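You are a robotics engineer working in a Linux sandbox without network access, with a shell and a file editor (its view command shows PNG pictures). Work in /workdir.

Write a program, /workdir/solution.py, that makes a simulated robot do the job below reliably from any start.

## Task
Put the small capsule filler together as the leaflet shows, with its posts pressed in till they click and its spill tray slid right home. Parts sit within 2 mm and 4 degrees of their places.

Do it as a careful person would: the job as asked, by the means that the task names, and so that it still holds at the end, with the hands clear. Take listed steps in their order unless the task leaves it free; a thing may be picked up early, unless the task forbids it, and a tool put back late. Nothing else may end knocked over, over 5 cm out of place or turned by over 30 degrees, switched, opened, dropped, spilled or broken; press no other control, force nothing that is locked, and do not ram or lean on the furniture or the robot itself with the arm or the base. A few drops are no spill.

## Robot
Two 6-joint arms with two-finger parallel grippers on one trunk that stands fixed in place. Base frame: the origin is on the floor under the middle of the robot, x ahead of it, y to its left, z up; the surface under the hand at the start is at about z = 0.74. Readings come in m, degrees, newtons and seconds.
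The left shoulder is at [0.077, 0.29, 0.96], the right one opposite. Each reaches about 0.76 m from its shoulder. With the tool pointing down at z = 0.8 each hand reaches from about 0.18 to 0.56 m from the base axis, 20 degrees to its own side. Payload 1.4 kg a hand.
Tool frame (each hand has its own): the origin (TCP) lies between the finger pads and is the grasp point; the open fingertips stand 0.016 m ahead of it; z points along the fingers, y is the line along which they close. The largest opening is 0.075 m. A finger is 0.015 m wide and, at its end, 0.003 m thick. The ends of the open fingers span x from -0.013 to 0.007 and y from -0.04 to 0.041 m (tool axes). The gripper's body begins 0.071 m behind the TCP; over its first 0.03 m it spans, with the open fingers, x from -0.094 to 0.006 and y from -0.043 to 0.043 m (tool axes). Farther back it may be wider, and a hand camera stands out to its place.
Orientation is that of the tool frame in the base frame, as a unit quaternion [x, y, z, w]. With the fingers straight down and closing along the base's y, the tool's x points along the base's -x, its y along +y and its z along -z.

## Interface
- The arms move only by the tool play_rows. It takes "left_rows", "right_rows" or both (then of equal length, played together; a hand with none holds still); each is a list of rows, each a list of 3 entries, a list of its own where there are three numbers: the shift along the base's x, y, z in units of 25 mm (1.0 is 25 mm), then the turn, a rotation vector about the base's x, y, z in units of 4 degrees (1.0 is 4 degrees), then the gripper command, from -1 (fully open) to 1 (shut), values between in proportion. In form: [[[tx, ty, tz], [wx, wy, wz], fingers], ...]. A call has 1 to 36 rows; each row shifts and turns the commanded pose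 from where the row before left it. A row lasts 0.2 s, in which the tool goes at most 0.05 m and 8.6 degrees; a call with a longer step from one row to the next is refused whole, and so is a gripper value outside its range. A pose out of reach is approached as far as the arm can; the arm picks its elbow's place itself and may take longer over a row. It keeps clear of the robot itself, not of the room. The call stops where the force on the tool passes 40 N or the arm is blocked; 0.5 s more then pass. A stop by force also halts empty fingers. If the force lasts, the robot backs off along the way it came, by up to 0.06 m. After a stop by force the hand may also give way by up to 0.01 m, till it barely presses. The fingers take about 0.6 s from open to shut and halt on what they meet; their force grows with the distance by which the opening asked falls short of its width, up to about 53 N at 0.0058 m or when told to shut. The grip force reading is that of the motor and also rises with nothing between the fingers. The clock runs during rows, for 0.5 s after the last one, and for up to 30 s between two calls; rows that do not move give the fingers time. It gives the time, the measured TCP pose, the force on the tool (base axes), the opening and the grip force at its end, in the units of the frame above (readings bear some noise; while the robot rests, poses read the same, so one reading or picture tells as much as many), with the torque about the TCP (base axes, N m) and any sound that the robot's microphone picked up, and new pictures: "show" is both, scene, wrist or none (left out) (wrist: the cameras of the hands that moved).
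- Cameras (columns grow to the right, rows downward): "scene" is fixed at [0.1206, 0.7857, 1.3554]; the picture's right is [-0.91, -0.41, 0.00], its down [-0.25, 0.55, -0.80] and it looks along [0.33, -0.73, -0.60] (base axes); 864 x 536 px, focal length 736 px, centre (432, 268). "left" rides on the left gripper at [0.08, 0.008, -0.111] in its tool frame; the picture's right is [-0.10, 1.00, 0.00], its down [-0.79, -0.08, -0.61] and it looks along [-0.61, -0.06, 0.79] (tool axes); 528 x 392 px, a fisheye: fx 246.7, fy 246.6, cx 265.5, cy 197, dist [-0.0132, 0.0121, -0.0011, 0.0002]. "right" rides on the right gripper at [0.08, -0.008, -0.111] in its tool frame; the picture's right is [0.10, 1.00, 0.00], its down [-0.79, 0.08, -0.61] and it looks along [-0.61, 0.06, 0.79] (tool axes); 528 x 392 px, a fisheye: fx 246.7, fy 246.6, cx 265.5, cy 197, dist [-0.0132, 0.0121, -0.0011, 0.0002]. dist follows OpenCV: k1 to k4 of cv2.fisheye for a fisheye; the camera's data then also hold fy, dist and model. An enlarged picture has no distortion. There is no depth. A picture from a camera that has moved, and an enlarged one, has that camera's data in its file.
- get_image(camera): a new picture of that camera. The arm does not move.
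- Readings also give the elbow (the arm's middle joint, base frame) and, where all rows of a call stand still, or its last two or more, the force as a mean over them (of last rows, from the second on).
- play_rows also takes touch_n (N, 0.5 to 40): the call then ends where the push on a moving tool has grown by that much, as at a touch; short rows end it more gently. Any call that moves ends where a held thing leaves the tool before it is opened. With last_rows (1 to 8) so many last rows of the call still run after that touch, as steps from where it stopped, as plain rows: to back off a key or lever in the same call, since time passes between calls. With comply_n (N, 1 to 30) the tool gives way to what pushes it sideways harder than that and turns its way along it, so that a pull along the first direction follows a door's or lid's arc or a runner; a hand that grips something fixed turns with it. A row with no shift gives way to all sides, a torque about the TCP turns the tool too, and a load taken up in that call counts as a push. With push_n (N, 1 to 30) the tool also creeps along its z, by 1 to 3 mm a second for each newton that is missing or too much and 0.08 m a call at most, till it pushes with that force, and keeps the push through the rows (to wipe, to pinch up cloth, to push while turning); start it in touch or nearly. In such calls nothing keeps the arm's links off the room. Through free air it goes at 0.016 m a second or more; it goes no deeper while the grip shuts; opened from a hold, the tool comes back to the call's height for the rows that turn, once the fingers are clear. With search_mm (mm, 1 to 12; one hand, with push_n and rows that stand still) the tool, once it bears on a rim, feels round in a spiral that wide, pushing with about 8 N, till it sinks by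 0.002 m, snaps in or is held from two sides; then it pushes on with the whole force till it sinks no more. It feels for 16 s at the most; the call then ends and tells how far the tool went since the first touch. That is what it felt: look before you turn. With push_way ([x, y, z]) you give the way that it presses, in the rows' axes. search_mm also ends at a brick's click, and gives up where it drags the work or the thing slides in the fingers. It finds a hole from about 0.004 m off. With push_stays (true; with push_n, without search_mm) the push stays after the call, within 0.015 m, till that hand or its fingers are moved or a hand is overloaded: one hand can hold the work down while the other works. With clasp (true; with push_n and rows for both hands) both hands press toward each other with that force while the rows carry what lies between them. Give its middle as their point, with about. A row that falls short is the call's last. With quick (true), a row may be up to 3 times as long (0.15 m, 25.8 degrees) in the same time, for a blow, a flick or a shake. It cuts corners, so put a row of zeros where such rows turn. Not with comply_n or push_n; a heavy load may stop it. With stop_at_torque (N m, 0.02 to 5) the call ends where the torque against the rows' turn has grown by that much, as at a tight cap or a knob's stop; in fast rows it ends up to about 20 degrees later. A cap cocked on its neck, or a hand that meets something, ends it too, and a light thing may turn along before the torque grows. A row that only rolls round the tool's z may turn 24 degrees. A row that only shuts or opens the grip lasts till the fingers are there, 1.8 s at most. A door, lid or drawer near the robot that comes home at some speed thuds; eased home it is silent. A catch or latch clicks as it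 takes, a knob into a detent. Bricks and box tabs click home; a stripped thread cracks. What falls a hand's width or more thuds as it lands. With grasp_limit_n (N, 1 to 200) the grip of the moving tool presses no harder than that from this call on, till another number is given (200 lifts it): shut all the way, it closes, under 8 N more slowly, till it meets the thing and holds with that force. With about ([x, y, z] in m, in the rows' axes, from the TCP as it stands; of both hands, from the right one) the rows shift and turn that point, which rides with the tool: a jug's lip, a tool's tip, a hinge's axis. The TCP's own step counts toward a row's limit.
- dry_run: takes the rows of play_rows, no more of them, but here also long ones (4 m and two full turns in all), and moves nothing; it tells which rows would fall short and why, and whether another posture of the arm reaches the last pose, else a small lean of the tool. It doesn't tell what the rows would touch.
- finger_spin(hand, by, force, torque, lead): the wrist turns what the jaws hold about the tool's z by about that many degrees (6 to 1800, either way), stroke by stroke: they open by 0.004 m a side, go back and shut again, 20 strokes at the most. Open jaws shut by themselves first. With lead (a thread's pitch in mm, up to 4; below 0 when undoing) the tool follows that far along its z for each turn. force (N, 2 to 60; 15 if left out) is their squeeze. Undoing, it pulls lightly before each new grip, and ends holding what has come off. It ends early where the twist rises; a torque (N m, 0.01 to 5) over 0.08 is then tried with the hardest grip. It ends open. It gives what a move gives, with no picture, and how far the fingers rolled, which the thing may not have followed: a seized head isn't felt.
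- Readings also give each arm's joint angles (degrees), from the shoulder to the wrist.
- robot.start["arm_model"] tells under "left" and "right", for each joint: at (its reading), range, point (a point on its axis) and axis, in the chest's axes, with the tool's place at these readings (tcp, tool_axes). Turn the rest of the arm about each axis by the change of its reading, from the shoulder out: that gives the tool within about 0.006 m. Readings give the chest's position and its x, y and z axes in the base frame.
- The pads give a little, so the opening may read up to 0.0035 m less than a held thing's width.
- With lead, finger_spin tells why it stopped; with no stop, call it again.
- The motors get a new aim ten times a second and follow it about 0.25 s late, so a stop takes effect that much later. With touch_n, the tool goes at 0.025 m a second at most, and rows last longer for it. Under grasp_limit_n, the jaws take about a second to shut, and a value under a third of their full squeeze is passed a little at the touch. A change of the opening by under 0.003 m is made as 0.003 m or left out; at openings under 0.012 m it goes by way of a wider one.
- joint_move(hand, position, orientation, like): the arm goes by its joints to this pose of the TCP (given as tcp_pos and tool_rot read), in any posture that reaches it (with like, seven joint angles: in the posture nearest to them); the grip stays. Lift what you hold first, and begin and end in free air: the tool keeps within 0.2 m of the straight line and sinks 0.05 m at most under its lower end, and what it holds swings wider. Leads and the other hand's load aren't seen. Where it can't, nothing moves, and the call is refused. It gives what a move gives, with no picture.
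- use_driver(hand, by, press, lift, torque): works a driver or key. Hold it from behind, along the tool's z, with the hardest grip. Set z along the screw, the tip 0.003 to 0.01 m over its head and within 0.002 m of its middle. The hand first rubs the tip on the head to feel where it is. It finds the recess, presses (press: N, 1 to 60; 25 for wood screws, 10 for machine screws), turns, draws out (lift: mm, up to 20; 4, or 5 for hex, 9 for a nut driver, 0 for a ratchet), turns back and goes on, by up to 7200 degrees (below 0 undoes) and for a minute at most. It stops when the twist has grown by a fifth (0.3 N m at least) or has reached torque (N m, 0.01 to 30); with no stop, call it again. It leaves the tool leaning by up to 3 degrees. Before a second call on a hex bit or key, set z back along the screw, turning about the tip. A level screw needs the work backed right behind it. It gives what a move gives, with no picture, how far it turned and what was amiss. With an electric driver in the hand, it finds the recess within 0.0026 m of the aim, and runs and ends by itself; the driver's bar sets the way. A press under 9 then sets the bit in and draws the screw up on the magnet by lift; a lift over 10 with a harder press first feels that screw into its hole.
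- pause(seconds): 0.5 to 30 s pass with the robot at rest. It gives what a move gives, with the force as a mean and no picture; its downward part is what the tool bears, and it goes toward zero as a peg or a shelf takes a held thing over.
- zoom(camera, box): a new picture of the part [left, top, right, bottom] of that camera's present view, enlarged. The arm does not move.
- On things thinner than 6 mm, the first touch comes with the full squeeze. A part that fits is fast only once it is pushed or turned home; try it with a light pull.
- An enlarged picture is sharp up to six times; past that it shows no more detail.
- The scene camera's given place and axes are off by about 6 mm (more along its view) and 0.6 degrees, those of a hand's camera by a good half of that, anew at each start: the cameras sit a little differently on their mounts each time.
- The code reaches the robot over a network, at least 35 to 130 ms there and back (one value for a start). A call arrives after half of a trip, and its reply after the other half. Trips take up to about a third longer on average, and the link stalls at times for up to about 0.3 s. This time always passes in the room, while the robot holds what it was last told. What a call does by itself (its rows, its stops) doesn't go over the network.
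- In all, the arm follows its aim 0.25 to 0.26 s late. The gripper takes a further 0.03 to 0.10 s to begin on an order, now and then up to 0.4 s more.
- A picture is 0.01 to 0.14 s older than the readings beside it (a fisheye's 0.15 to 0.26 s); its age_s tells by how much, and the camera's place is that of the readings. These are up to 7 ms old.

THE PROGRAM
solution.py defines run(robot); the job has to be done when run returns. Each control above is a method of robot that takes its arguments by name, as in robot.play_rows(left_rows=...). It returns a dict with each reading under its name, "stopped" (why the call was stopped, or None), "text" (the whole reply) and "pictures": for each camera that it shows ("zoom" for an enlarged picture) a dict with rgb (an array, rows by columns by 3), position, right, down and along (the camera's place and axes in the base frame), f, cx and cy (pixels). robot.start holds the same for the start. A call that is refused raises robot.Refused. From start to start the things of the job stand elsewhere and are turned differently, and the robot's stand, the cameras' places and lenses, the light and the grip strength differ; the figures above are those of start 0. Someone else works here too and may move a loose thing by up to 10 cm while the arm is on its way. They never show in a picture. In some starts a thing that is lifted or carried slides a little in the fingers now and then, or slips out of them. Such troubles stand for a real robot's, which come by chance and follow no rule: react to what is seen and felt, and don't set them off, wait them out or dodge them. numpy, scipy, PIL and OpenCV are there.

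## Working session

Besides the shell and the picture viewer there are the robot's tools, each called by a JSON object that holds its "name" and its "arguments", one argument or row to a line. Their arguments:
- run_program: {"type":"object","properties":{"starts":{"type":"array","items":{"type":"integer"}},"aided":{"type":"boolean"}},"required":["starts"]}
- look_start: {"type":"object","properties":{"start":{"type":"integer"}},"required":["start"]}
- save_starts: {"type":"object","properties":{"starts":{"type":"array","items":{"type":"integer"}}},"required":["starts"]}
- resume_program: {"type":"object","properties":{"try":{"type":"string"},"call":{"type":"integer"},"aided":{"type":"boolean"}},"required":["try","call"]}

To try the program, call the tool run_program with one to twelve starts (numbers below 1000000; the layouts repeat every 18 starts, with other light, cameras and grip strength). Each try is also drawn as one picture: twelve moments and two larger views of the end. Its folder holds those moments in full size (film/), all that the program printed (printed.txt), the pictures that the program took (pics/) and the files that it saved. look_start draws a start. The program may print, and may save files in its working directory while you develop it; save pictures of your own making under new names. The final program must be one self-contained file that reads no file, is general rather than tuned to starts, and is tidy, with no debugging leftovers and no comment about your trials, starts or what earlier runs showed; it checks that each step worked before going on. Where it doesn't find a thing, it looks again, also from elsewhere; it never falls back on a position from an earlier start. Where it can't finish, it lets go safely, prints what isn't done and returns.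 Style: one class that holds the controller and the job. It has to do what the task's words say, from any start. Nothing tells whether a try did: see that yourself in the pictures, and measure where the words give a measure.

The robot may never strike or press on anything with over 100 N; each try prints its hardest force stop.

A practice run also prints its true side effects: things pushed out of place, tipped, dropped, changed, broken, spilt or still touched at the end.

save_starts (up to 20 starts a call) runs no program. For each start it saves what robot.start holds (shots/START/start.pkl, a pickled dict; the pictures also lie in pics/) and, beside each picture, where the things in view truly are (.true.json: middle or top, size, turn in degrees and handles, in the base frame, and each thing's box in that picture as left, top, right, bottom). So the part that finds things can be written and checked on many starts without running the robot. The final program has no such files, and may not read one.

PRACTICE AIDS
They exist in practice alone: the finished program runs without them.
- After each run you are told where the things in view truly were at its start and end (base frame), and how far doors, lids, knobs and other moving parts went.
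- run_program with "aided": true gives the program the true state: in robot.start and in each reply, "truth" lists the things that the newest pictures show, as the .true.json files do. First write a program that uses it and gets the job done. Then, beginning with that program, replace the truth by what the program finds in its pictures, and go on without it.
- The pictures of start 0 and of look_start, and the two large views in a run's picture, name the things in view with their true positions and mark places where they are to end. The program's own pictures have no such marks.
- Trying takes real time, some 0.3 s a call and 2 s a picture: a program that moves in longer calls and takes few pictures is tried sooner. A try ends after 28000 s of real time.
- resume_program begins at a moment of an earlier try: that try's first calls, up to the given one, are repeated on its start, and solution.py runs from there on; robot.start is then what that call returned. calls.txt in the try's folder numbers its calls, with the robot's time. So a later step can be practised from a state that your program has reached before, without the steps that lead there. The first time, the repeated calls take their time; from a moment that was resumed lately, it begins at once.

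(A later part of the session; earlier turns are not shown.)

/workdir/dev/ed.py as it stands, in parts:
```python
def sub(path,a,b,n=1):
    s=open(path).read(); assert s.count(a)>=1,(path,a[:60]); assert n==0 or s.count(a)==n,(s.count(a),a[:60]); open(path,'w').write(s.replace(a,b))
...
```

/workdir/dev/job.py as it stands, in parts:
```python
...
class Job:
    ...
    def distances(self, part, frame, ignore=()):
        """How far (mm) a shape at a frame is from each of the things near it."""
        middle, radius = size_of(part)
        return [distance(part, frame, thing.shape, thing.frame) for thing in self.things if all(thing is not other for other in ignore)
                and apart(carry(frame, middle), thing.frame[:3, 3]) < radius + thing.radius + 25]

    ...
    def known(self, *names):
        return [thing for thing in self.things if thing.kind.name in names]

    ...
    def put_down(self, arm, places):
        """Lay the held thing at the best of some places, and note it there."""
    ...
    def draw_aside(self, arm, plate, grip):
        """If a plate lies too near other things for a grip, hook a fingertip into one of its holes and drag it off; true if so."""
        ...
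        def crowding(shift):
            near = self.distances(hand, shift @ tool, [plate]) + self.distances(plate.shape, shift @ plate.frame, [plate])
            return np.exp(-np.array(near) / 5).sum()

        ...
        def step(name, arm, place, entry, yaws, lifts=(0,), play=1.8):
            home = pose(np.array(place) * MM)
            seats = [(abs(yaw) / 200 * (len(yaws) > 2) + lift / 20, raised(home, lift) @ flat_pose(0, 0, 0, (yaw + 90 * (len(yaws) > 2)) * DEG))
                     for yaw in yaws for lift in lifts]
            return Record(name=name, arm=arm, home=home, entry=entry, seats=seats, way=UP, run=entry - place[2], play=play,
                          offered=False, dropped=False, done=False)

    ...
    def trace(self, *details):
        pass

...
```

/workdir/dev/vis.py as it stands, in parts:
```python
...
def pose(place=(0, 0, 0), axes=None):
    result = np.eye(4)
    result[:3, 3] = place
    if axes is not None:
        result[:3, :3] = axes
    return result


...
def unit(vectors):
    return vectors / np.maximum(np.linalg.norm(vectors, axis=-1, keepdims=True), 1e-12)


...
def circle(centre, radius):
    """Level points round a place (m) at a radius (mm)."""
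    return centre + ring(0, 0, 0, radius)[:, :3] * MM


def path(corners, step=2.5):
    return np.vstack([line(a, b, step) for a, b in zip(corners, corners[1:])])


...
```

```bash
cd /workdir; sed -n 530,800p dev/job.py; cat dev/build.py dev/head.txt dev/crowd.py
```

```text
        self.open(arm, 0)
        self.trace("gap", arm.gap, grip.width)
        if not max(3.5, grip.width - 6) < arm.gap < grip.width + 2:
            self.open(arm, grip.opening)
            self.rise(arm)
            return False
        pinched = carry(inverse(frame), carry(grip_pose(grip, frame @ inverse(thing.kind.rest)), PINCH))
        thing.grip, thing.gap, thing.opening = inverse(self.tool(arm)) @ frame, arm.gap, grip.opening
        thing.grip[1, 3] -= carry(thing.grip, pinched)[1]
        self.forget(thing)
        if thing.kind.name == "racked post":
            thing.kind = self.kinds["post"]
        if thing.kind.part in SMALL:
            thing.shape = self.kinds["lying " + thing.kind.part].shape
        arm.held, thing.score = thing, 0
        return True

    def release(self, arm, rise=30):
        """Open the fingers and lift them off; gives the thing."""
        thing = arm.held
        thing.frame, arm.held = self.tool(arm) @ thing.grip, None
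        arm.opening = min(thing.opening, thing.gap + 12)
        self.follow(arm, [arm.joints] * 3)
        self.move(arm, raised(self.tool(arm), rise), pace=8)
        return thing

    def rise(self, arm):
        """Lift the hand straight up till it and its load clear the posts."""
        tool = self.tool(arm)
        lowest = carry(tool @ arm.held.grip, arm.held.shape.points)[:, 2].min() if arm.held else carry(tool, PINCH)[2]
        height = POST_TOP + 18 - (lowest - TABLE) / MM
        if height > 0:
            self.move(arm, raised(tool, height), pace=8)

    def free_places(self, thing):
        """(cost, frame) of a few clear places on the trays where a thing could be laid, turned every way."""
        sort, spots = thing.kind, []
        if sort.name == "post":
            return [(0, socket.frame @ flat_pose(0, 0, 0, yaw * DEG)) for socket in self.known("socket") for yaw in range(0, 360, 30)
                    if all(apart(socket.frame[:3, 3], post.frame[:3, 3]) > 20 for post in self.known("racked post"))]
        trays, size = self.known("post tray", "plate tray"), size_of(sort.shape)[1]
        disc = shape([ring(0, 0, 5, size)], [cylinder(size, 0, 20)])
        for tray in trays:
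            steps = np.linspace(size - 115, 115 - size, 7)
            for place in carry(tray.frame, np.array(lattice(steps, steps, 4)) * MM):
                near = np.array(self.distances(disc, pose(place), [thing, *trays]))
                reach = min(apart(place, arm.points[0]) for arm in self.arms)
                spots.append((4 * np.exp(-near / 12).sum() + ((reach - 340) / 80) ** 2 + apart(place, thing.frame[:3, 3]) / 400, place))
        chosen = []
        for price, place in sorted(spots, key=lambda spot: spot[0]):
            if len(chosen) < 4 and all(apart(place, other) > 70 for _, other in chosen):
                chosen.append((price, place))
        return [(price, flat_pose(*place, yaw * DEG) @ sort.rest) for price, place in chosen for yaw in range(0, 360, 30)]

    def put_down(self, arm, places):
        """Lay the held thing at the best of some places, and note it there."""
        held = arm.held
        place = self.best_place(arm, held, held.grip, hand_shape(held.opening), places)[1]
        if place is None:
            place = self.tool(arm) @ held.grip
            place = raised(place, (TRAY_FLOOR - carry(place, held.shape.points)[:, 2].min()) / MM)
        tool = place @ inverse(held.grip)
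        self.travel(arm, raised(tool, 20))
        self.slide(arm, raised(tool, -2), pace=3)
        self.note("racked post" if held.kind.name == "post" else held.kind.name, place)
        self.release(arm)

    def recover(self, trouble):
        """After a mishap: take note of a lost part, leave one that is in its guides, and lift the hands clear."""
        self.say("Trying again:", trouble)
        self.trace("TROUBLE", str(trouble))
        for arm in self.arms:
            try:
                if self.has_dropped(arm):
                    self.last_seen[arm.held.kind.part] = np.r_[(self.tool(arm) @ arm.held.grip)[:2, 3], TRAY_FLOOR]
                    arm.held, self.checked = None, []
                    next(step for step in self.steps if not step.done).dropped = True
                elif arm.held and (arm.held.guided or arm.held is self.base):
                    self.release(arm)
                if not arm.parked:
                    self.rise(arm)
            except (Trouble, self.robot.Refused) as further:
                self.say("And:", further)

    # ---- the base

    def base_places(self):
        """Where the base could stand, in easy reach of both hands and with its open side toward the left one."""
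        trays = np.array([tray.frame[:3, 3] for tray in self.known("post tray", "plate tray")])
        room_needed = joined(self.base.kind.shape, self.kinds["spill tray"].shape, (0, -56, BASE_TOP))
        places = []
        for x in trays[:, 0].min() + np.arange(-0.05, 0.08, 0.02):
            for y in trays[:, 1].mean() + np.arange(-0.06, 0.061, 0.015):
                frame = flat_pose(x, y, TABLE, bearing(self.right, (x, y)) + np.pi)
                reach = np.array([apart((x, y), arm.points[0]) for arm in self.arms])
                near = np.array(self.distances(room_needed, frame, [self.base]))
                places.append((np.sum(((reach - 390) / (55, 100)) ** 2) + 4 * np.exp(-near / 9).sum() + max(0, 0.335 - x) / 0.008, frame))
        return sorted(places, key=lambda place: place[0])

    def place_base(self):
        """Carry the base, just above the table, to where both hands can work on it."""
        arm = self.left
        for _ in range(5):
            if not self.known("base"):
                self.base = self.calibrate(arm, "base", np.r_[self.base.frame[:2, 3], TABLE], [(70, 0, 10)])
            base, goal = self.base, self.base_places()[0][1]
            self.trace("base goal", base.frame, goal)
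            if apart(goal[:3, 3], base.frame[:3, 3]) < 25 and abs(wrap(heading(goal) - heading(base.frame))) < 15 * DEG:
                return
            places = [(abs(off) / 12, goal @ flat_pose(0, 0, 0, off * DEG)) for off in (0, 10, -10, 45, -45, 90, -90)]
            arm = min(self.arms, key=lambda arm: self.plan(arm, base, places)[0])
            grip = self.approach(arm, base, places)
            if grip and self.take_base(arm, grip):
                tool = self.best_place(arm, base, base.grip, hand_shape(WIDEST), places + [(99, base.frame)])[1] @ inverse(base.grip)
                self.move(arm, raised(self.tool(arm), 12), pace=5)
                self.travel(arm, raised(tool, 12), low=8)
                self.slide(arm, raised(tool, -2), pace=3)
                self.release(arm)
            self.forget(base)
        raise Trouble("the base could not be set in place")

    def take_base(self, arm, grip):
        """Hook one finger over the base's front, set the other down behind the back stop, and shut them."""
        base = self.base
        tool = grip_pose(grip, base.frame)
        front = -base.frame[:3, 1] * MM
        self.move(arm, raised(pose(3 * front) @ tool, 7), pace=5)
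        self.trace("hook", difference(self.tool(arm), tool) / UNITS)
        self.slide(arm, raised(pose(-4 * front) @ tool, 7), pace=3)
        self.trace("hooked", difference(self.tool(arm), tool) / UNITS)
        self.slide(arm, raised(pose(-4 * front) @ tool, -5), pace=3)
        self.trace("down", difference(self.tool(arm), tool) / UNITS)
        return self.shut(arm, base, base.frame, grip)

    # ---- fitting parts

    def route_for(self, step, thing, seats):
        """The arm that is to take a thing and the places it may go to: its seats, or where it would lie better for taking again."""
        arm = step.arm
        if thing.kind.name == "lying spacer":
            ends = (thing.frame, thing.frame @ pose((0, 0, SPACER_LENGTH * MM), turn((np.pi, 0, 0))))
            thing.frame = min(ends, key=lambda frame: self.plan(arm, thing, seats, frame)[0])
        price = self.plan(arm, thing, seats)[0]
        if price > AWKWARD and thing.kind.name != "racked post":
            stops = [(cost + self.plan(arm, thing, seats, frame)[0], frame) for cost, frame in self.free_places(thing)]
            prices = [self.plan(each, thing, stops)[0] for each in self.arms]
            self.trace("relay", price, prices)
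            if min(prices) < price:
                return self.arms[np.argmin(prices)], stops
        return arm, seats

    def fetch(self, step):
        """Pick up a part in a way that suits one of its seats. One that was dropped is looked for and taken first."""
        seats = [(price, self.base.frame @ seat) for price, seat in step.seats]
        for attempt in range(12):
            count = sum(each.name == step.name and not each.done for each in self.steps) if step.dropped else 1
            things, step.dropped = self.seek(step.arm, step.name, self.last_seen[step.name], count=count), False
            thing = min(things, key=lambda thing: thing.tries + apart(self.middle(thing), self.base.frame[:3, 3]) / 2000 - thing.sure / 2)
            thing.tries += 1
            if thing.sure or step.name not in SMALL:
                self.last_seen[step.name] = np.r_[self.middle(thing)[:2], TRAY_FLOOR]
            if thing.sure or not thing.kind.lies:
                arm, places = self.route_for(step, thing, seats)
                grip = self.approach(arm, thing, places)
                if grip and attempt < 8 and "plate" in step.name and self.draw_aside(arm, thing, grip):
                    continue
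                if grip and self.take(arm, thing, grip):
                    if step.name == "tamper":
                        self.pry(arm)
                    self.move(arm, raised(self.tool(arm), 24), pace=6)
                    if places is seats:
                        return
                    self.watch_held(arm)
                    self.put_down(arm, places)
                    continue
            self.check(step.arm, thing) if step.name in SMALL else self.forget(thing)
        raise Trouble(f"the {step.name} could not be taken")

    def draw_aside(self, arm, plate, grip):
        """If a plate lies too near other things for a grip, hook a fingertip into one of its holes and drag it off; true if so."""
        hand, tool = hand_shape(grip.opening), grip_pose(grip, plate.frame)
        if min(self.distances(hand, tool, [plate, *self.known("post tray", "plate tray")]) + [99]) > 2:
            return False

        def crowding(shift):
            near = self.distances(hand, shift @ tool, [plate]) + self.distances(plate.shape, shift @ plate.frame, [plate])
            return np.exp(-np.array(near) / 5).sum()

        shift = min((pose(place) for place in circle(np.zeros(3), 17)), key=crowding)
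        hole = np.r_[6 * MM, 0, plate.shape.spots[0, 2]]
        hooks = [pose(hole, pointing(yaw, lean)) @ pose(-np.array([corner, 0, FINGERTIP]) * MM)
                 for yaw in (0, 180) for lean, corner in ((30, 7), (-30, -5))]
        hook = min(hooks, key=lambda hook: self.cost(arm, plate.frame @ hook, hand_shape(0), [plate]))
        arm.opening, corner = 0, carry(inverse(hook), hole)
        self.travel(arm, raised(plate.frame @ hook, 14))
        if self.locate(arm, plate):
            self.move(arm, raised(plate.frame @ hook, 4), pace=5)
            self.trim(arm, corner, carry(plate.frame, hole), 0.7)
            self.dip(arm, corner, difference(self.tool(arm), plate.frame @ hook)[2] / MM + 4)
            self.trace("hooked", difference(self.tool(arm), plate.frame @ hook) / UNITS)
            self.slide(arm, shift @ raised(plate.frame @ hook, -3.5), pace=2, force=3 * unit(shift[:3, 3]))
            self.trace("drawn", difference(self.tool(arm), plate.frame @ hook) / UNITS, shift[:3, 3] / MM)
            plate.frame = shift @ plate.frame
            self.rise(arm)
        return True

    def pry(self, arm):
        """A tray's rim may be wedged between the held tamper's pins: if they stand across one, lever them off it."""
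        tool = self.tool(arm)
        pins = carry(tool @ arm.held.grip, TAMPER_CORNERS)
        for tray in self.known("post tray", "plate tray"):
            places = carry(inverse(tray.frame), pins)[:, :2] / MM
            beyond = np.abs(places) - TRAY_RIM
            pin, side = np.unravel_index(beyond.argmax(), beyond.shape)
            if beyond[pin, side] > -4 and beyond.min(0).max() < 4:
                outward = tray.frame[:3, side] * np.sign(places[pin, side])
                pivot = pose(pins[(pins @ outward).argmin()])
                self.trace("pry", beyond)
                self.slide(arm, *(pivot @ pose(axes=turn(np.cross(outward, UP) * angle * DEG)) @ inverse(pivot) @ tool for angle in (8, 16, 24)),
                           force=-5 * UP)

    def watch_held(self, arm):
        """See how the held part sits in the fingers, and whether it has slid there; gives the view."""
        held, tool = arm.held, self.tool(arm)
        frame, pinch = tool @ held.grip, tool @ pose(PINCH)
        view = self.look(arm, extent(held.shape, frame, 14))
        mapping = np.kron(np.eye(2), tool[:3, :3])
        mapping[:3, 3:] = np.cross(tool[:3, :3].T, frame[:3, 3] - pinch[:3, 3]).T
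        snug, loose = (mapping @ np.diag(np.square(play * UNITS)) @ mapping.T for play in ((1.5, 0.7, 1.2, 0.8, 1.2, 1), (4, 0.7, 4, 1, 6, 1)))
        fit = max((refine([(view, held.shape)], frame, snug, blur) for blur in (1, 2.5)), key=lambda fit: fit.score)
        if fit.score < max(held.kind.good + 0.05, 0.88 * held.score):
            slips = [pose(np.array([x, 0, z]) * MM, turn((0, pitch * DEG, 0))) for x, z in ((0, 0), (4, 3), (-4, -3), (0, 7), (8, 6), (-8, -6), (3, 12))
                     for pitch in (0, 7, -7, 15, -15, 25, -25, 36, -36)]
            rough = best_fit([fit] + [refine([(view, held.shape)], pinch @ slip @ inverse(pinch) @ frame, loose, 3) for slip in slips])
            slid = best_fit([fit, refine([(view, held.shape)], rough.frame, snug, 1)])
            self.trace("slid?", fit.score, slid.score, np.linalg.solve(mapping, difference(slid.frame, frame)) / UNITS)
            doubt = 0.08 + 0.1 * np.linalg.norm(difference(slid.frame, frame)[3:])
            fit = slid if slid.score > max(fit.score, held.kind.good) + doubt else fit
        self.trace("fits", "held " + held.kind.name, view, held.shape, [fit])
        self.trace("in hand", np.linalg.solve(mapping, difference(fit.frame, frame)) / UNITS, arm.gap)
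        if fit.score < 0.6 * held.kind.good:
            raise Trouble(f"the {held.kind.name} can't be made out in the fingers")
        held.grip, held.score = inverse(tool) @ fit.frame, fit.score
        view.screens = []
        return view

    def watch_base(self, arm, reach, blinds=(), views=()):
        """Correct the base's place from where the hand is now, looking past the held part or else some (shape, frame) pairs."""
        base = self.base
        views = [self.look(arm, extent(base.shape, base.frame, 8 + reach), False), *views]
        for blind in [(arm.held.shape, self.tool(arm) @ arm.held.grip)] if arm.held else blinds:
            views = [covered(view, *blind) for view in views]
        sights = [(view, base.shape) for view in views]
        if reach:
            level, prior = flat_pose(*base.frame[:2, 3], TABLE, heading(base.frame)), spread(6, 1.5, 0.6, 3)
            found = search(views[0], base.shape, level, reach, range(-6, 7, 3) if reach < 40 else range(-90, 90, 3), prior, 1.5, 2)
            fit = best_fit([refine(sights, guess.frame, prior, 1.5, level) for guess in found + [base]])
        else:
            fit = refine(sights, base.frame, spread(1.2, 0.8, 0.4, 0.4), 1.5)
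        self.trace("fits", "assembly", views[0], base.shape, [fit])
        self.base_lost = fit.score < 0.38
        if not self.base_lost:
            base.frame = fit.frame
        return not self.base_lost

    def find_base(self, arm):
        """Look from higher up, and from several places, for a base that is not where it stood."""
        stood = self.base.frame
        for place in self.haunts(stood[:3, 3])[:7]:
            self.point_camera(arm, place, 170, ROLLS[self.misses % 3])
            self.base.frame = flat_pose(*place[:2], TABLE, heading(stood))
import re,ast,sys
parts=[open('/workdir/dev/%s.py'%n).read() for n in('vis','shapes','arms','job')]
head=open('/workdir/dev/head.txt').read()
text=head+'\n\n'.join(re.sub(r'^from \w+ import \*\n\n','',p) for p in parts)
text=text[:text.index('    def trace(self')].rstrip()+'\n\n\ndef run(robot):\n    Job(robot).run()\n'
text=re.sub(r'^ *self\.trace\(.*\n','',text,flags=re.M).replace('self.say(','print(')
assert 'trace' not in text
ast.parse(text); open(sys.argv[1] if len(sys.argv)>1 else '/workdir/solution.py','w').write(text)
print(len(text.splitlines()),'lines; longest',max(map(len,text.splitlines())))
"""Puts the capsule filler together: base, spill tray, four posts, four spacers, three plates, tamper.

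Things are found by fitting models of their edges to enlarged pictures from the hand cameras. The arms' readings are
corrected from such fits, and each part is lined up by seeing it and the base in the same picture.
"""
import sys; sys.path.insert(0,'/workdir/dev')
from debug import *
def truth(s): return {t['name'].split()[1]:t for t in s.robot.get_image(camera='right').get('truth') if 'narrow' in t['name']}
def shove(s,name,toward,gap):
    arm=s.right; p=s.known(name)[0]; old=p.frame.copy(); o=s.known(toward)[0]
    key={'blue plate':'body','yellow plate':'middle','red plate':'capping'}
    grip=s.approach(arm,p,[(0,p.frame)])
    way=p.frame[:3,1]*np.sign(p.frame[:3,1]@(o.frame-p.frame)[:3,3])*MM
    t=pose(-38*way)@grip_pose(grip,p.frame)
    s.open(arm,0); s.move(arm,raised(t,16)); s.move(arm,raised(t,2),pace=5)
    go=20
    for _ in range(8):
        s.slide(arm,pose(go*way)@raised(t,2),pace=3)
        T=truth(s); a,b=T[key[name]],T[key[toward]]; g=(np.array(b['centre'])-a['centre'])@way/MM/MM-54
        s.log('gap now',round(g,1),a['yaw'],b['yaw'])
        if g<gap+1: break
        go+=min(12,g-gap)
    s.slide(arm,pose((go-8)*way)@raised(t,2),pace=3); s.rise(arm)
    p.frame=old; s.park(arm)
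@guard
def run(robot):
    s=Debug.load(robot,'039_start42/step9'); s.keep=0
    CASE
    whole(s,lambda: s.fetch(s.steps[9]) or s.watch_held(s.right) and s.install(s.steps[9]))
```

```bash
cd /workdir; ls runs | tail -8; cat runs/044*/printed.txt | cut -c1-200 | head -120; cat dev/sm.sh; cat dev/ed.py
```

```text
039_start42
039_start47
039_start53
040_start42
041_start42
042_start42
043_start42
044_start42
#!/bin/bash
# summary of a run: sm.sh 029
for d in /workdir/runs/$1_start*; do echo "== $(basename $d)"; grep -E "TROUBLE|DROPPED|STUCK|VERDICT|FAILED|SAY|Error|relay|stopped|thud|reply" $d/log.txt | grep -v "'heard': 'snap'}" | cut -c1-${2:-170} | head -${3:-14}; done
def sub(path,a,b,n=1):
    s=open(path).read(); assert s.count(a)>=1,(path,a[:60]); assert n==0 or s.count(a)==n,(s.count(a),a[:60]); open(path,'w').write(s.replace(a,b))
def between(path,a,b,new):
    s=open(path).read(); i=s.index(a); j=s.index(b,i+1); open(path,'w').write(s[:i]+new+s[j:])
V,S,A,J,D=('/workdir/dev/%s.py'%n for n in('vis','shapes','arms','job','debug'))
```

```bash
cd /workdir; cat dev/arms.py; cat dev/debug.py | head -110
```

```text
from shapes import *

# ---- the arms

JOINTS = [0, 1, 3, 4, 5, 6]
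STIFFNESS = np.array([80, 80, 80, 10, 10, 10])
FRICTION = np.array([0.27, 0.75, 0.4, 0.35, 0.4, 0.38]) * DEG
SHOULDER, WRIST = np.arange(6) == 1, np.isin(np.arange(6), (3, 4))
SHAKE = np.array([-1.2, 1.05, -0.9, 0.75, -0.6, 0.45, -0.3, 0]) * DEG
WIDEST = 75
PLATFORM_EDGE = (130, 830)
HAND_BALLS = np.array([(88, 0, -122, 53), (-55, 0, -82, 82), (0, 0, 0, 45)])
PINCH = np.array([1, 0, FINGERTIP - 3]) * MM


def pointing(yaw, lean=0.0, tip=0.0):
    """Tool axes: fingers down, heading by yaw, leaning ahead and to the side (degrees)."""
    return Rotation.from_euler("ZYX", [yaw, -lean, tip], degrees=True).as_matrix() @ np.diag([-1.0, 1, -1])


def grip_pose(grip, stance):
    """The tool's frame for a grip on a thing that rests at a stance."""
    tool = pose((0, 0, 0), pointing(grip.heading, grip.lean, grip.tip))
    tips = np.array([(x, y * grip.width / 2, FINGERTIP) for x in (7, -5) for y in (1, -1)]) * MM
    tool[:3, 3] = grip.place - np.r_[carry(tool, PINCH)[:2], carry(tool, tips)[:, 2].min()]
    return stance @ tool


def read_pose(reply, side):
    return pose(reply[side + "_tcp_pos"], Rotation.from_quat(reply[side + "_tool_rot"]).as_matrix())


def make_arm(start, side):
    model, chest = start["arm_model"][side], np.array(start["chest position"])
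    home = pose(model["tcp"] + chest, Rotation.from_matrix(np.transpose(model["tool_axes"])).as_matrix())
    lens = {key: value for key, value in start["pictures"][side].items() if key != "rgb"}
    mount = inverse(read_pose(start, side)) @ camera_frame(lens)
    points, axes, twists = np.array(model["point"])[JOINTS] + chest, unit(np.array(model["axis"])[JOINTS]), np.zeros((6, 4, 4))
    twists[:, :3, :3], twists[:, :3, 3] = np.cross(np.eye(3), axes[:, None]), np.cross(points, axes)
    return Record(side=side, home=home, zero=np.array(model["at"])[JOINTS] * DEG, limits=np.array(model["range"])[JOINTS].T * DEG,
                  points=points, axes=axes, twists=twists, lines=np.dstack([np.c_[axes, np.zeros(6)], np.c_[points, np.ones(6)]]),
                  lens=lens, given_mount=mount, mount=mount, offsets=np.zeros(6), bias=np.zeros(6), friction=FRICTION.copy(),
                  shift=np.zeros(3), aim=None, opening=WIDEST, held=None, parked=False, adrift=False, barred=[])


def forward(arm, joints):
    """The tool's frame and its Jacobian."""
    angles = (joints - arm.zero)[:, None, None]
    chain = np.eye(4) + np.sin(angles) * arm.twists + (1 - np.cos(angles)) * arm.twists @ arm.twists
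    for k in range(1, 6):
        chain[k] = chain[k - 1] @ chain[k]
    tool = chain[-1] @ arm.home
    axes, points = (chain[:, :3] @ arm.lines).T
    (a, b, c), (x, y, z) = axes, tool[:3, 3:] - points
    tool[:3, 3] += arm.shift
    return tool, np.array([b * z - c * y, c * x - a * z, a * y - b * x, a, b, c])


def read_joints(arm, reply):
    """Joint angles that agree best with their own coarse readings and with the finer reading of the tool's frame."""
    angles = np.array(reply[arm.side + "_joint angles"])[JOINTS] * DEG
    frame, jacobian = forward(arm, angles)
    error, jacobian = difference(pose(arm.shift) @ read_pose(reply, arm.side), frame) / UNITS, jacobian * DEG / UNITS[:, None]
    return angles + np.linalg.solve(jacobian.T @ jacobian + np.eye(6), jacobian.T @ error) * DEG


def swing(arm, point):
    """Where a point of the tool is, and how each joint moves it."""
    tool, jacobian = forward(arm, arm.joints + arm.offsets)
    return carry(tool, point), jacobian[:3] + np.cross(jacobian[3:].T, tool[:3, :3] @ point).T


def bearing(arm, place):
    x, y = np.asarray(place)[:2] - arm.points[0, :2] - arm.shift[:2]
    return np.arctan2(y, x)


def solve(arm, tool, joints=None):
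    """Joint angles that put the tool at a frame, and by how much (m) they miss it."""
    if joints is None:
        azimuth, sense = bearing(arm, carry(tool, (-0.044, 0, -0.16))), np.sign(arm.axes[0, 2])
        roll = wrap(np.arctan2(-tool[0, 1], tool[1, 1]) - azimuth)
        joints = np.array([sense * azimuth, 0.5, 1.7, 0.8, np.pi / 2, -sense * roll])
    for _ in range(16):
        frame, jacobian = forward(arm, joints)
        error = difference(tool, frame)
        if np.abs(error).max() < 3e-5:
            break
        step = np.linalg.solve(jacobian.T @ jacobian + 2e-5 * np.eye(6), jacobian.T @ error)
        joints = joints + step * min(1, 0.5 / np.abs(step).max())
        joints[2] = max(joints[2], 20 * DEG)
    return joints, np.abs(error * (1, 1, 1, 0.2, 0.2, 0.2)).max()


def eased(arm, tool):
    """A pose, leaned about the fingertips as far as it takes to bring it into the arm's range; None if no lean does."""
    pivot, axis = pose(carry(tool, PINCH)), np.cross(unit((tool[:3, 3] - arm.points[0]) * (1, 1, 0)), UP)
    for lean in (0, 2, -2, 4, -4, 7, -7, 11, -11, 16, -16, 22, -22, 30, -30):
        leaned = pivot @ pose(axes=turn(axis * lean * DEG)) @ inverse(pivot) @ tool
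        joints, miss = solve(arm, leaned)
        if miss < 2 * MM and (joints - arm.offsets > arm.limits[0]).all() and (joints - arm.offsets < arm.limits[1]).all():
            return leaned
    return None


def strain(arm, tool):
    """0 for an easy pose, growing toward the ends of the arm's reach, infinite beyond them."""
    shoulder = arm.points[0] + arm.shift
    if not 150 < apart(carry(tool, (-0.044, 0, -0.2)), shoulder) < 560 or apart(carry(tool, arm.mount[:3, 3]), shoulder) < 110:
        return np.inf
    if tool[2, 2] > -0.2:
        return np.inf
    joints, miss = solve(arm, tool)
    joints = joints - arm.offsets
    room = min((joints - arm.limits[0]).min(), (arm.limits[1] - joints).min(), joints[2] - 24 * DEG) / DEG
    balls = (carry(forward(arm, joints)[0], HAND_BALLS[:, :3] * MM) - arm.shift) / MM
    ahead, above = (balls[:, ::2] - PLATFORM_EDGE).clip(0).T
    if miss > 0.5 * MM or room < 4 or (np.hypot(ahead, above) - HAND_BALLS[:, 3]).min() < 6 or balls[:, 0].min() < 75:
        return np.inf
    over_platform = np.clip((HAND_BALLS[:, 3] + 25 - ahead).max() / 25, 0, 1)
    refusals = sum(np.linalg.norm(difference(tool, frame) * (1, 1, 0.3, 0.1, 0.1, 0.1)) < 25 * MM for frame in arm.barred)
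    return max(0, 1 - room / 18) * 2 + max(0, 1 - joints[2] / (75 * DEG)) * 2 + over_platform + 4 * refusals


def adjust(arms, sightings):
    """Fit each arm's joint offsets, camera mount and shift to sightings of the fingers and of things that lie level."""
    marks = {sighting.mark: sighting.frame for sighting in sightings if sighting.mark}
    columns = {arm.side: np.arange(15) + 15 * k for k, arm in enumerate(arms)}
    columns.update({mark: np.arange(3) + 30 + 3 * k for k, mark in enumerate(marks)})

    def errors(x, sighting):
        arm = sighting.arm
        camera, place = nudge(arm.given_mount, x[6:12] * UNITS), np.eye(4)
        if sighting.mark:
            camera = pose(x[12:15] * MM - arm.shift) @ forward(arm, sighting.joints + x[:6] * DEG)[0] @ camera
            place = nudge(marks[sighting.mark], np.r_[x[15:17], 0, 0, 0, x[17]] * UNITS)
        return sighting.weight @ (difference(camera @ sighting.seen, place) / UNITS)

    prior = np.diag(np.r_[np.tile((1, 1.2, 1.2, 3.5, 2.5, 3, 4, 4, 4, 0.4, 0.4, 0.4, 99, 99, 99), 2), np.full(3 * len(marks), 99.0)] ** -2)
    x, terms = np.zeros(len(prior)), []
    for arm in arms:
        x[columns[arm.side]] = np.r_[arm.offsets / DEG, difference(arm.mount, arm.given_mount) / UNITS, arm.shift / MM]
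        usual = forward(arm, solve(arm, pose((0.38, 0.6 * arm.points[0, 1], 0.85), pointing(0)))[0])[1]
        fingertip = np.c_[usual[:3] * DEG / MM, np.zeros((3, 6)), np.eye(3)] / 5
        prior[np.ix_(columns[arm.side], columns[arm.side])] += fingertip.T @ fingertip
    for sighting in sightings:
        used = np.r_[columns[sighting.arm.side], columns.get(sighting.mark, [])].astype(int)
        terms.append((sighting, used, approx_fprime(x[used], errors, 0.01, sighting)))
    for tolerance in (30, 6, 3, 2.5, 2.5):
        normal, gradient = prior.copy(), prior @ x
        for sighting, used, jacobian in terms:
            error = errors(x[used], sighting)
            weight = 1 / (1 + error @ error / tolerance ** 2 / 2)
            normal[np.ix_(used, used)] += weight * jacobian.T @ jacobian
            gradient[used] += weight * jacobian.T @ error
        x -= np.linalg.solve(normal, gradient)
    for arm in arms:
        found = x[columns[arm.side]]
        arm.offsets, arm.mount, arm.shift = found[:6] * DEG, nudge(arm.given_mount, found[6:12] * UNITS), found[12:] * MM
    return [np.linalg.norm(errors(x[used], sighting)) for sighting, used, _ in terms]
import sys; sys.path.insert(0,'/workdir/dev')
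from job import *
import pickle,time,os,traceback
np.set_printoptions(precision=2,suppress=True,linewidth=200)
def draw(view,part,frame,im=None,col=(0,255,0)):
    if im is None:
        im=view.rgb[...,::-1].copy(); m=view.clear==0; im[m]=im[m]*0.85+np.array([38,0,20])*0.99
    e=edges_seen(part,frame,view)
    if len(e)==0: return im
    p,n,_=in_picture(view,frame,e)
    for a,b in zip(p,n):
        if np.abs(a).max()>5000: continue
        t=np.array([b[1],-b[0]])*0.8
        cv2.line(im,tuple(((a-t)*16).round().astype(int).tolist()),tuple(((a+t)*16).round().astype(int).tolist()),col,1,cv2.LINE_AA,4)
    return im
def show(F):
    return '(%.1f %.1f %.1f yaw %.1f tilt %.1f)'%(*(F[:3,3]/MM),heading(F)/DEG,np.arccos(min(1,abs(F[2,2])))/DEG)
class Spy:
    def __init__(s,robot,job): s.r=robot;s.j=job;s.start=robot.start;s.n=0;s.truth=robot.start.get('truth')
    def __getattr__(s,k):
        f=getattr(s.r,k)
        if not callable(f) or k=='Refused': return f
        def g(**a):
            j=s.j; rows=[x for x in a if x.endswith('_rows')]
            if k=='play_rows' and getattr(j,'fuse',None) is not None:
                arm=j.left if rows[0][0]=='l' else j.right; R=a[rows[0]]
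                if arm.held is not None and not arm.held.guided and any(np.abs(x[0]).max()>0.01 for x in R):
                    if j.fuse<len(R):
                        R=[list(x) for x in R[:j.fuse+2]]; j.fuse=None
                        for x in R[-2:]: x[2]=max(-1,1-2*(arm.held.gap+7)/75)
                        f(**{rows[0]:R}); r=f(**{rows[0]:[[[0,0,0],[0,0,0],1]]*4}); s.n+=2; r['stopped']='DROP (made by the test)'
                        T=[t for c in('scene',arm.side) for t in s.r.get_image(camera=c).get('truth') or []]; s.n+=2
                        key={'blue plate':'body','yellow plate':'middle','red plate':'capping','post':'guide post'}.get(arm.held.kind.part,arm.held.kind.part)
                        j.log('DROPPED',arm.held.kind.name,'from',show(j.tool(arm)@arm.held.grip),{(tuple(t['centre']),t['yaw'],t['tilt']) for t in T if key in t['name'] and (key not in('guide post','spacer') or t['tilt'] or key=='spacer' and t['centre'][2]!=.768)})
                        return r
                    j.fuse-=len(R)
            r=f(**a); s.n+=1
            if r.get('truth'): s.truth=r['truth']
            extra={k:v for k,v in r.items() if not any(w in k for w in('tcp_pos','tool_rot','wrist_','finger_gap','gripper_force','joint','elbow','chest','text','time','pictures','truth','mean force')) and v}
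            if extra and k!='zoom' and list(extra)!=['stops so far']: s.j.log('reply',str(extra)[:260],*([r[x+y] for x in('left','right') for y in('_tcp_pos','_wrist_force')] if r.get('stopped') else []))
            return r
        return g
class Debug(Job):
    def __init__(s,robot):
        s.f=open('log.txt','a',buffering=1); s.k=0; s.t0=time.time(); os.makedirs('dbg',exist_ok=True)
        super().__init__(Spy(robot,s))
    def log(s,*a): print('[%d]'%s.robot.n,*a,file=s.f)
    def install(s,step):
        p=getattr(s,'drops',{}).get(step.name.split()[-1],0)
        if p and s.rng.random()<p: s.fuse=int(s.rng.integers(3,30))
        super().install(step); s.fuse=None
    def true(s,name): return [(t['centre'],t['yaw'],t['tilt']) for t in s.robot.truth or [] if name in t['name']]
    def dump(s):
        for t in s.things: s.log('   ',t.kind.name,show(t.frame),'%.2f'%getattr(t,'score',0))
    def save(s,tag):
        d={k:v for k,v in vars(s).items() if k not in('robot','f','reply','t0')}; d['calls']=s.robot.n
        pickle.dump(d,open(tag+'.state','wb')); s.log('saved',tag)
    @classmethod
    def load(c,robot,path):
        s=c.__new__(c); d=pickle.load(open('/workdir/runs/'+path+'.state','rb')); vars(s).update(d)
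        s.f=open('log.txt','a',buffering=1); s.k=0; s.t0=time.time(); os.makedirs('dbg',exist_ok=True)
        s.robot=Spy(robot,s); s.robot.n=d['calls']; s.kinds=all_kinds()
        for t in s.things+[a.held for a in s.arms if a.held]:
            same=t.shape is t.kind.shape; t.kind=s.kinds[t.kind.name]
            if same: t.shape=t.kind.shape
        done=[x.done for x in s.steps]; s.steps=s.leaflet()
        for x,k in zip(s.steps,done): x.done=k
        s.misses=0; s.base_lost=False
        for a in s.arms: vars(a).setdefault('barred',[])
        s.read(robot.start); return s
    def trace(s,what,*d):
        if what=='fits':
            name,view,part,fits=d; s.k+=1
            im=draw(view,part,fits[0].frame) if fits else view.rgb[...,::-1].copy()
            for f in fits[1:]:
                if f.score>0.5 and np.linalg.norm(f.frame[:3,3]-fits[0].frame[:3,3])>0.01: draw(view,part,f.frame,im,(0,255,255))
            cv2.putText(im,'%s %s'%(name,' '.join('%.2f'%f.score for f in fits[:4])),(60,18),0,0.55,(255,255,255),1)
            cv2.imwrite('dbg/%03d.jpg'%s.k,im,[cv2.IMWRITE_JPEG_QUALITY,92])
            if getattr(s,'keep',0): pickle.dump(dict(name=name,rgb=view.rgb,f=view.f,centre=view.centre,camera=view.camera,clear=np.packbits(view.clear),frame=fits[0].frame if fits else None),open('dbg/%03d.pkl'%s.k,'wb'))
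            s.log('#%d'%s.k,name,' '.join('%.2f'%f.score for f in fits[:5]),show(fits[0].frame) if fits else '',fits[0].count if fits else '',getattr(s,'zoomed',''))
        elif what=='zoom':
            view,pts=d; p=project(view,pts); s.zoomed='f%d x%d..%d y%d..%d'%(view.f,p[:,0].min(),p[:,0].max(),p[:,1].min(),p[:,1].max())
        elif what=='save': s.save(d[0]); s.log('cpu %.0f real %.0f sim %.0f'%(time.process_time(),time.time()-s.t0,s.reply['time']))
        else: s.log(what,*[show(x) if getattr(x,'shape',0)==(4,4) else round(x,2) if isinstance(x,float) else x for x in d])

def verdict(s):
    seen={}
    for c in('scene','left','right'):
        for t in s.robot.get_image(camera=c).get('truth') or []: seen[(t['name'],tuple(t['centre']))]=t
    T=list(seen.values()); b=[t for t in T if t['name']=='filler base']
    if not b: return 'no truth'
    F=flat_pose(*b[0]['centre'][:2],TABLE,b[0]['yaw']*DEG); bad=[];n=0; worst=0
    want={'spill tray':[(0,-13,25)],'guide post':[(x,y,39.5) for x,y in POST_PLACES],'spacer':[(x,y,28) for x,y in POST_PLACES],'narrow body plate':[(0,0,41.5)],'narrow middle plate':[(0,0,50.5)],'narrow capping plate':[(0,0,61)],'narrow tamper':[(0,0,74)]}
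    for t in T:
        if t['name'] in want:
            p=carry(inverse(F),t['centre'])/MM; e=min((p-w for w in want[t['name']]),key=np.linalg.norm); n+=1; worst=max(worst,np.linalg.norm(e))
            if np.linalg.norm(e)>2.7 or abs(e[2])>1.2 or 3<t["tilt"]<177: bad.append((t['name'],e.round(1).tolist(),t['tilt']))
    return '%s n=%d worst=%.1f %s'%('BAD' if bad else 'GOOD',n,worst,bad)
def whole(s,action):
    try: action(); s.log('DONE')
    except Trouble as e: s.log('FAILED',e); print('FAILED',e)
    s.leave(); s.log('VERDICT',verdict(s),'cpu %.0f real %.0f sim %.0f'%(time.process_time(),time.time()-s.t0,s.reply['time']))
def guard(f):
    def run(robot):
        try: f(robot)
        except Exception as e:
            open('log.txt','a').write(traceback.format_exc()); print('EXC',repr(e)[:150])
    return run
```

```bash
cd /workdir; grep -vE "^\[[0-9]+\] (trim|#)" runs/044*/log.txt | cut -c1-170 | head -70; grep -n "def circle" -A6 dev/*.py | grep -v good_ | grep -v old| head -12
```

```text
[416] grip yellow plate 11.07 180 0
[426] gap now 22.2 -94.0 -94.0
[428] gap now 13.1 -94.0 -94.0
[430] gap now 4.1 -94.0 -94.0
[432] gap now 4.1 -94.0 -94.0
[434] gap now -0.9 -94.0 -94.0
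[437] grip blue plate 3.73 0 8
[454] at grip [-0.67  1.08  7.4  -0.04 -0.18 -0.15]
[463] relay 12.2 [inf, np.float64(20.07455401660583)]
[463] grip blue plate 12.2 0 -8
[475] hooked [-2.14 -0.38 -2.73  0.09  0.61  0.07]
[476] drawn [-18.92 -11.85   0.04  -0.85   1.34  -0.09] [-14.13  -9.44   0.  ]
[477] grip blue plate 5.22 180 8
[487] hooked [-1.77  1.01 -2.27 -0.32  0.54 -0.26]
[488] drawn [ 8.3  23.15 -1.22  1.04 -0.8   0.27] [ 3.32 16.67  0.  ]
[489] grip blue plate 5.64 180 8
[499] hooked [-1.82  0.37 -1.96 -0.41  0.63  0.46]
[500] drawn [ -3.46 -21.52   0.39  -1.52   0.23  -0.08] [ -3.32 -16.67   0.  ]
[501] grip blue plate 6.05 180 8
[503] grip blue plate 6.93 180 8
[513] hooked [-0.55  0.87 -2.3   0.06  0.03 -0.09]
[514] drawn [ -4.22 -24.02   0.84  -1.86   0.17  -0.49] [ -3.32 -16.67   0.  ]
[515] grip blue plate 5.98 180 8
[517] grip blue plate 6.54 180 8
[526] hooked [-1.8   1.02 -2.53  0.14  0.29 -0.03]
[527] drawn [ -5.78 -23.84   0.76  -1.92   0.63  -0.34] [ -3.32 -16.67   0.  ]
[528] grip blue plate 5.61 180 8
[530] grip blue plate 6.41 180 8
[539] hooked [-1.82  0.69 -2.24 -0.37  0.3  -0.06]
[540] drawn [ -5.15 -21.38   0.9   -1.52   0.43  -0.19] [ -3.32 -16.67   0.  ]
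[541] grip blue plate 5.64 180 8
[543] grip blue plate 5.82 180 8
[552] hooked [-2.19  0.61 -2.37  0.32  0.56 -0.12]
[553] drawn [ -5.31 -28.35   1.08  -2.87   0.21  -0.74] [ -3.32 -16.67   0.  ]
[554] grip blue plate 5.45 180 8
[556] grip blue plate 5.39 180 8
[563] at grip [-1.46  1.56 -0.32  0.39  0.23  0.1 ]
[564] gap 53.0 54
[566] in hand [-0.7  -0.09  0.04 -0.05 -0.07  0.06] 53.0
[567] in hand [ 0.01  0.04  0.02  0.01  0.01 -0.02] 53.0
[567] bring 0.34
[569] in hand [ 0.01  0.07  0.02 -0.16  0.   -0.03] 53.0
[572] in hand [-0.02  0.01  0.02 -0.06 -0.    0.03] 53.0
[577] lined up 36.0 [-1.07  0.37 37.26  2.3   0.61  0.82]
[578] dipped 36.0 [ 0.11 -1.23 32.95  1.92  0.01  0.84]
[579] lowered 28.0 [ 0.23 -0.56 28.82  0.06  0.29  0.04]
[580] in hand [ 0.04  0.01 -0.11 -0.02  0.05 -0.04] 53.0
[582] lowered 1 [-0.4  -0.68  0.98 -0.04  0.28  0.15]
[586] lies [ 0.84  0.55  0.16 -0.24  0.16 -0.02]
[586] DONE
[590] VERDICT BAD n=13 worst=428.7 [('narrow middle plate', [121.3, 290.5, -42.5], 0), ('narrow capping plate', [221.5, 202.5, -51.0], 0), ('narrow tamper', [270.9, 328.0
dev/fit0.py:4:def circle(c,r,n):
dev/fit0.py-5-    a=np.arange(n)*2*np.pi/n
dev/fit0.py-6-    return np.c_[c[0]+r*np.cos(a),c[1]+r*np.sin(a),np.full(n,c[2])],np.c_[-np.sin(a),np.cos(a),0*a]
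dev/fit0.py-7-def seg(a,b,step=3):
dev/fit0.py-8-    a=np.array(a,float);b=np.array(b,float);L=np.linalg.norm(b-a);n=max(1,int(L/step))
dev/fit0.py-9-    t=(np.arange(n)+.5)/n
dev/fit0.py-10-    return a+t[:,None]*(b-a),np.tile((b-a)/L,(n,1))
--
--
dev/vis.py:87:def circle(centre, radius):
dev/vis.py-88-    """Level points round a place (m) at a radius (mm)."""
dev/vis.py-89-    return centre + ring(0, 0, 0, radius)[:, :3] * MM
```

```bash
cd /workdir; cat > /tmp/e.py <<'E'
import sys; sys.path.insert(0,'/workdir/dev')
from ed import *
sub(J,'''        if min(self.distances(hand, tool, [plate, *self.known("post tray", "plate tray")]) + [99]) > 2:
            return False
''','''        room = min(self.distances(hand, tool, [plate, *self.known("post tray", "plate tray")]) + [99])
        self.trace("room", room)
        if room > 0.5:
            return False
''')
sub(J,'''        shift = min((pose(place) for place in circle(np.zeros(3), 17)), key=crowding)
''','''        shift = min((pose(place) for reach in (8, 16) for place in circle(np.zeros(3), reach)), key=crowding)
        self.trace("crowding", crowding(np.eye(4)), crowding(shift))
        if crowding(shift) > 0.6 * crowding(np.eye(4)):
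            return False
''')
E
python3 /tmp/e.py; sed 's/CASE/shove(s,"yellow plate","blue plate",1)/' dev/crowd.py > solution.py; tail -4 solution.py; grep -n "def ring" -A8 dev/vis.py; grep -n "def distance" -A12 dev/vis.py dev/shapes.py
```

```text
def run(robot):
    s=Debug.load(robot,'039_start42/step9'); s.keep=0
    shove(s,"yellow plate","blue plate",1)
    whole(s,lambda: s.fetch(s.steps[9]) or s.watch_held(s.right) and s.install(s.steps[9]))
96:def ring(x, y, z, radius, count=16, arc=(0, 360)):
97-    angle = (arc[0] + (np.arange(count) + 0.5) / count * (arc[1] - arc[0])) * DEG
98-    c, s = np.cos(angle), np.sin(angle)
99-    return np.c_[x + radius * c, y + radius * s, z + 0 * c, -s, c, 0 * c]
100-
101-
102-def outline(half_x, half_y, z, radius=0.0, y=0.0, step=2.5):
103-    a, b = half_x - radius, half_y - radius
104-    edges = [line((-a, y + s * half_y, z), (a, y + s * half_y, z), step) for s in (1, -1)]
dev/vis.py:164:def distance(one, one_frame, other, other_frame):
dev/vis.py-165-    """About how far apart (mm) two shapes are; below 0 where they overlap."""
dev/vis.py-166-    relative, nearest = inverse(one_frame) @ other_frame, np.inf
dev/vis.py-167-    for part, points in ((one, carry(relative, other.points)), (other, carry(inverse(relative), one.points))):
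dev/vis.py-168-        for solid in part.solids:
dev/vis.py-169-            nearest = min(nearest, (solid.planes[:, :3] @ points.T + solid.planes[:, 3:]).max(0).min())
dev/vis.py-170-    return nearest / MM
dev/vis.py-171-
dev/vis.py-172-
dev/vis.py-173-def hidden(points, eye, part, frame, margin=-0.1):
dev/vis.py-174-    """Which points a part at a frame, taken a margin (mm) bigger, hides from an eye."""
dev/vis.py-175-    points, eye, result = carry(inverse(frame), points), carry(inverse(frame), eye), np.zeros(len(points), bool)
dev/vis.py-176-    for solid in part.solids:
```

{"name": "resume_program", "arguments": {
  "try": "039_start42",
  "call": 416,
  "aided": true
}}

```text
start 42: the program ran to its end; ended at 1357 s after 321 calls; force stops 0; side effects: none; picture: runs/045_start42/film.png
truly, at the start (base frame, m): filler base middle [0.438, -0.152, 0.751], turned -65.0 degrees; spill tray middle [0.275, 0.143, 0.753], turned -128.0 degrees; spacer middle [0.479, 0.27, 0.753], turned 177.0 degrees; spacer middle [0.36, 0.187, 0.753], turned 163.0 degrees; spacer middle [0.446, 0.03, 0.749], turned 179.0 degrees; spacer middle [0.51, 0.27, 0.749], turned 144.0 degrees; narrow body plate middle [0.375, -0.379, 0.748], turned -94.0 degrees; narrow middle plate middle [0.457, -0.384, 0.748], turned -94.0 degrees; narrow capping plate middle [0.293, -0.373, 0.75], turned -94.0 degrees; narrow tamper middle [0.329, -0.503, 0.761], turned -27.0 degrees; guide post middle [0.445, 0.259, 0.777], turned -90.0 degrees; guide post middle [0.445, 0.203, 0.777], turned -90.0 degrees; guide post middle [0.445, 0.147, 0.777], turned -90.0 degrees; guide post middle [0.445, 0.091, 0.777], turned -90.0 degrees; plate tray middle [0.372, -0.415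, 0.744], turned -94.0 degrees; post tray middle [0.36, 0.175, 0.747], turned -90.0 degrees
truly, at the end (base frame, m): filler base middle [0.348, -0.078, 0.751], turned -143.0 degrees; spill tray middle [0.34, -0.067, 0.765], turned -142.0 degrees; spacer middle [0.387, -0.027, 0.768], turned 130.0 degrees; spacer middle [0.407, -0.052, 0.768], turned 114.0 degrees; spacer middle [0.289, -0.103, 0.768], turned 141.0 degrees; spacer middle [0.308, -0.128, 0.768], turned 152.0 degrees; narrow body plate middle [0.356, -0.381, 0.748], turned -91.0 degrees; narrow middle plate middle [0.43, -0.383, 0.748], turned -94.0 degrees; narrow capping plate middle [0.294, -0.372, 0.75], turned -94.0 degrees; narrow tamper middle [0.33, -0.503, 0.761], turned -27.0 degrees; guide post middle [0.407, -0.053, 0.78], turned -132.0 degrees; guide post middle [0.308, -0.128, 0.78], turned -127.0 degrees; guide post middle [0.388, -0.027, 0.78], turned -121.0 degrees; guide post middle [0.289, -0.103, 0.78], turned -112.0 degrees; plate tray middle [0.373, -0.414, 0.744], turned -94.0 degrees; post tray middle [0.36, 0.175, 0.747], turned -90.0 degrees
FAILED the blue plate could not be taken
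```

```bash
cd /workdir; grep -vE "^\[[0-9]+\] (trim|#)" runs/045*/log.txt | cut -c1-170 | head -90
```

```text
[416] grip yellow plate 11.07 180 0
[426] gap now 22.2 -94.0 -94.0
[428] gap now 14.2 -93.0 -94.0
[430] gap now 4.2 -93.0 -94.0
[432] gap now 1.1 -93.0 -94.0
[435] grip blue plate 3.73 0 8
[439] room 14.17
[452] at grip [ 0.36  0.38  7.52  0.06 -0.24 -0.6 ]
[461] relay 12.09 [inf, np.float64(19.9952650149534)]
[461] grip blue plate 12.09 0 0
[465] room -3.75
[465] crowding 5.06 2.92
[472] hooked [-1.93  1.   -2.62  0.4   0.54 -0.33]
[473] drawn [-22.1   -4.21  -1.64  -0.31   1.77   0.21] [-15.69  -3.12   0.  ]
[474] grip blue plate 4.37 0 0
[479] room -0.24
[479] crowding 3.53 3.11
[492] at grip [ 0.4  -0.85 10.82 -0.47 -0.1  -0.83]
[501] grip blue plate 8.19 180 8
[505] room -0.25
[505] crowding 3.5 3.13
[518] at grip [-0.33  0.64 10.01  0.68  0.41  0.8 ]
[527] grip blue plate 8.46 180 -8
[531] room -0.89
[531] crowding 3.5 3.02
[544] at grip [ 0.26  0.89 10.37  1.85 -0.1  -0.31]
[553] relay 9.14 [inf, np.float64(16.052913166550965)]
[553] grip blue plate 9.14 180 -8
[557] room -0.77
[557] crowding 3.6 3.15
[570] at grip [ 0.53  0.33 10.51  1.9  -0.14 -0.29]
[579] relay 9.88 [inf, np.float64(16.67964406203743)]
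[579] grip blue plate 9.88 180 8
[583] room -0.91
[583] crowding 3.63 3.15
[596] at grip [ 0.45  1.56 10.03  0.26  0.13  0.93]
[605] grip blue plate 8.38 180 0
[609] room -0.98
[609] crowding 3.6 3.17
[622] at grip [ 0.41  0.72 10.27  0.61  0.67  0.2 ]
[631] grip blue plate 8.43 180 -8
[648] at grip [ 0.84  0.04 10.03  1.63  0.05 -0.35]
[657] grip blue plate 8.86 180 8
[674] at grip [-0.01  0.94 10.37  0.8   0.18  0.52]
[683] relay 9.2 [inf, np.float64(16.506471925363797)]
[683] grip blue plate 9.2 180 8
[700] at grip [-0.15  0.86  9.96  0.32  0.51  0.28]
[709] relay 9.61 [inf, np.float64(16.764514479951163)]
[709] grip blue plate 9.61 180 8
[726] at grip [-0.64  0.39  9.91  0.3   0.33  0.6 ]
[733] FAILED the blue plate could not be taken
[737] VERDICT BAD n=13 worst=428.7 [('narrow body plate', [176.0, 246.8, -33.5], 0), ('narrow middle plate', [118.1, 292.9, -42.5], 0), ('narrow capping plate', [220.1, 2
```

```bash
cd /workdir; cat > /tmp/e.py <<'E'
import sys; sys.path.insert(0,'/workdir/dev')
from ed import *
sub(J,'''        if crowding(shift) > 0.6 * crowding(np.eye(4)):
            return False
''','')
sub(J,'''        if room > 0.5:
''','''        if room > needed:
''')
sub(J,'''    def draw_aside(self, arm, plate, grip):
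        """If a plate lies too near other things for a grip, hook a fingertip into one of its holes and drag it off; true if so."""''',
'''    def draw_aside(self, arm, plate, grip, needed):
        """If a grip on a plate lacks the needed room (mm), hook a fingertip into one of its holes and drag it off; true if so."""''')
sub(J,'''        seats = [(price, self.base.frame @ seat) for price, seat in step.seats]
        for attempt in range(12):
            count''','''        seats, failures = [(price, self.base.frame @ seat) for price, seat in step.seats], 0
        for attempt in range(12):
            count''')
sub(J,'''if grip and attempt < 8 and "plate" in step.name and self.draw_aside(arm, thing, grip):''','''if grip and attempt < 9 and "plate" in step.name and self.draw_aside(arm, thing, grip, failures - 0.5):''')
sub(J,'''                    self.put_down(arm, places)
                    continue
            self.check''','''                    self.put_down(arm, places)
                    continue
                failures += bool(grip)
            self.check''')
sub(J,'force=3 * unit(shift[:3, 3])','force=2 * unit(shift[:3, 3])')
sub(J,'for reach in (8, 16) for','for reach in (7, 14) for')
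E
python3 /tmp/e.py; sed 's/CASE/shove(s,"yellow plate","blue plate",1)/' dev/crowd.py > solution.py
```

```text
(no output)
```

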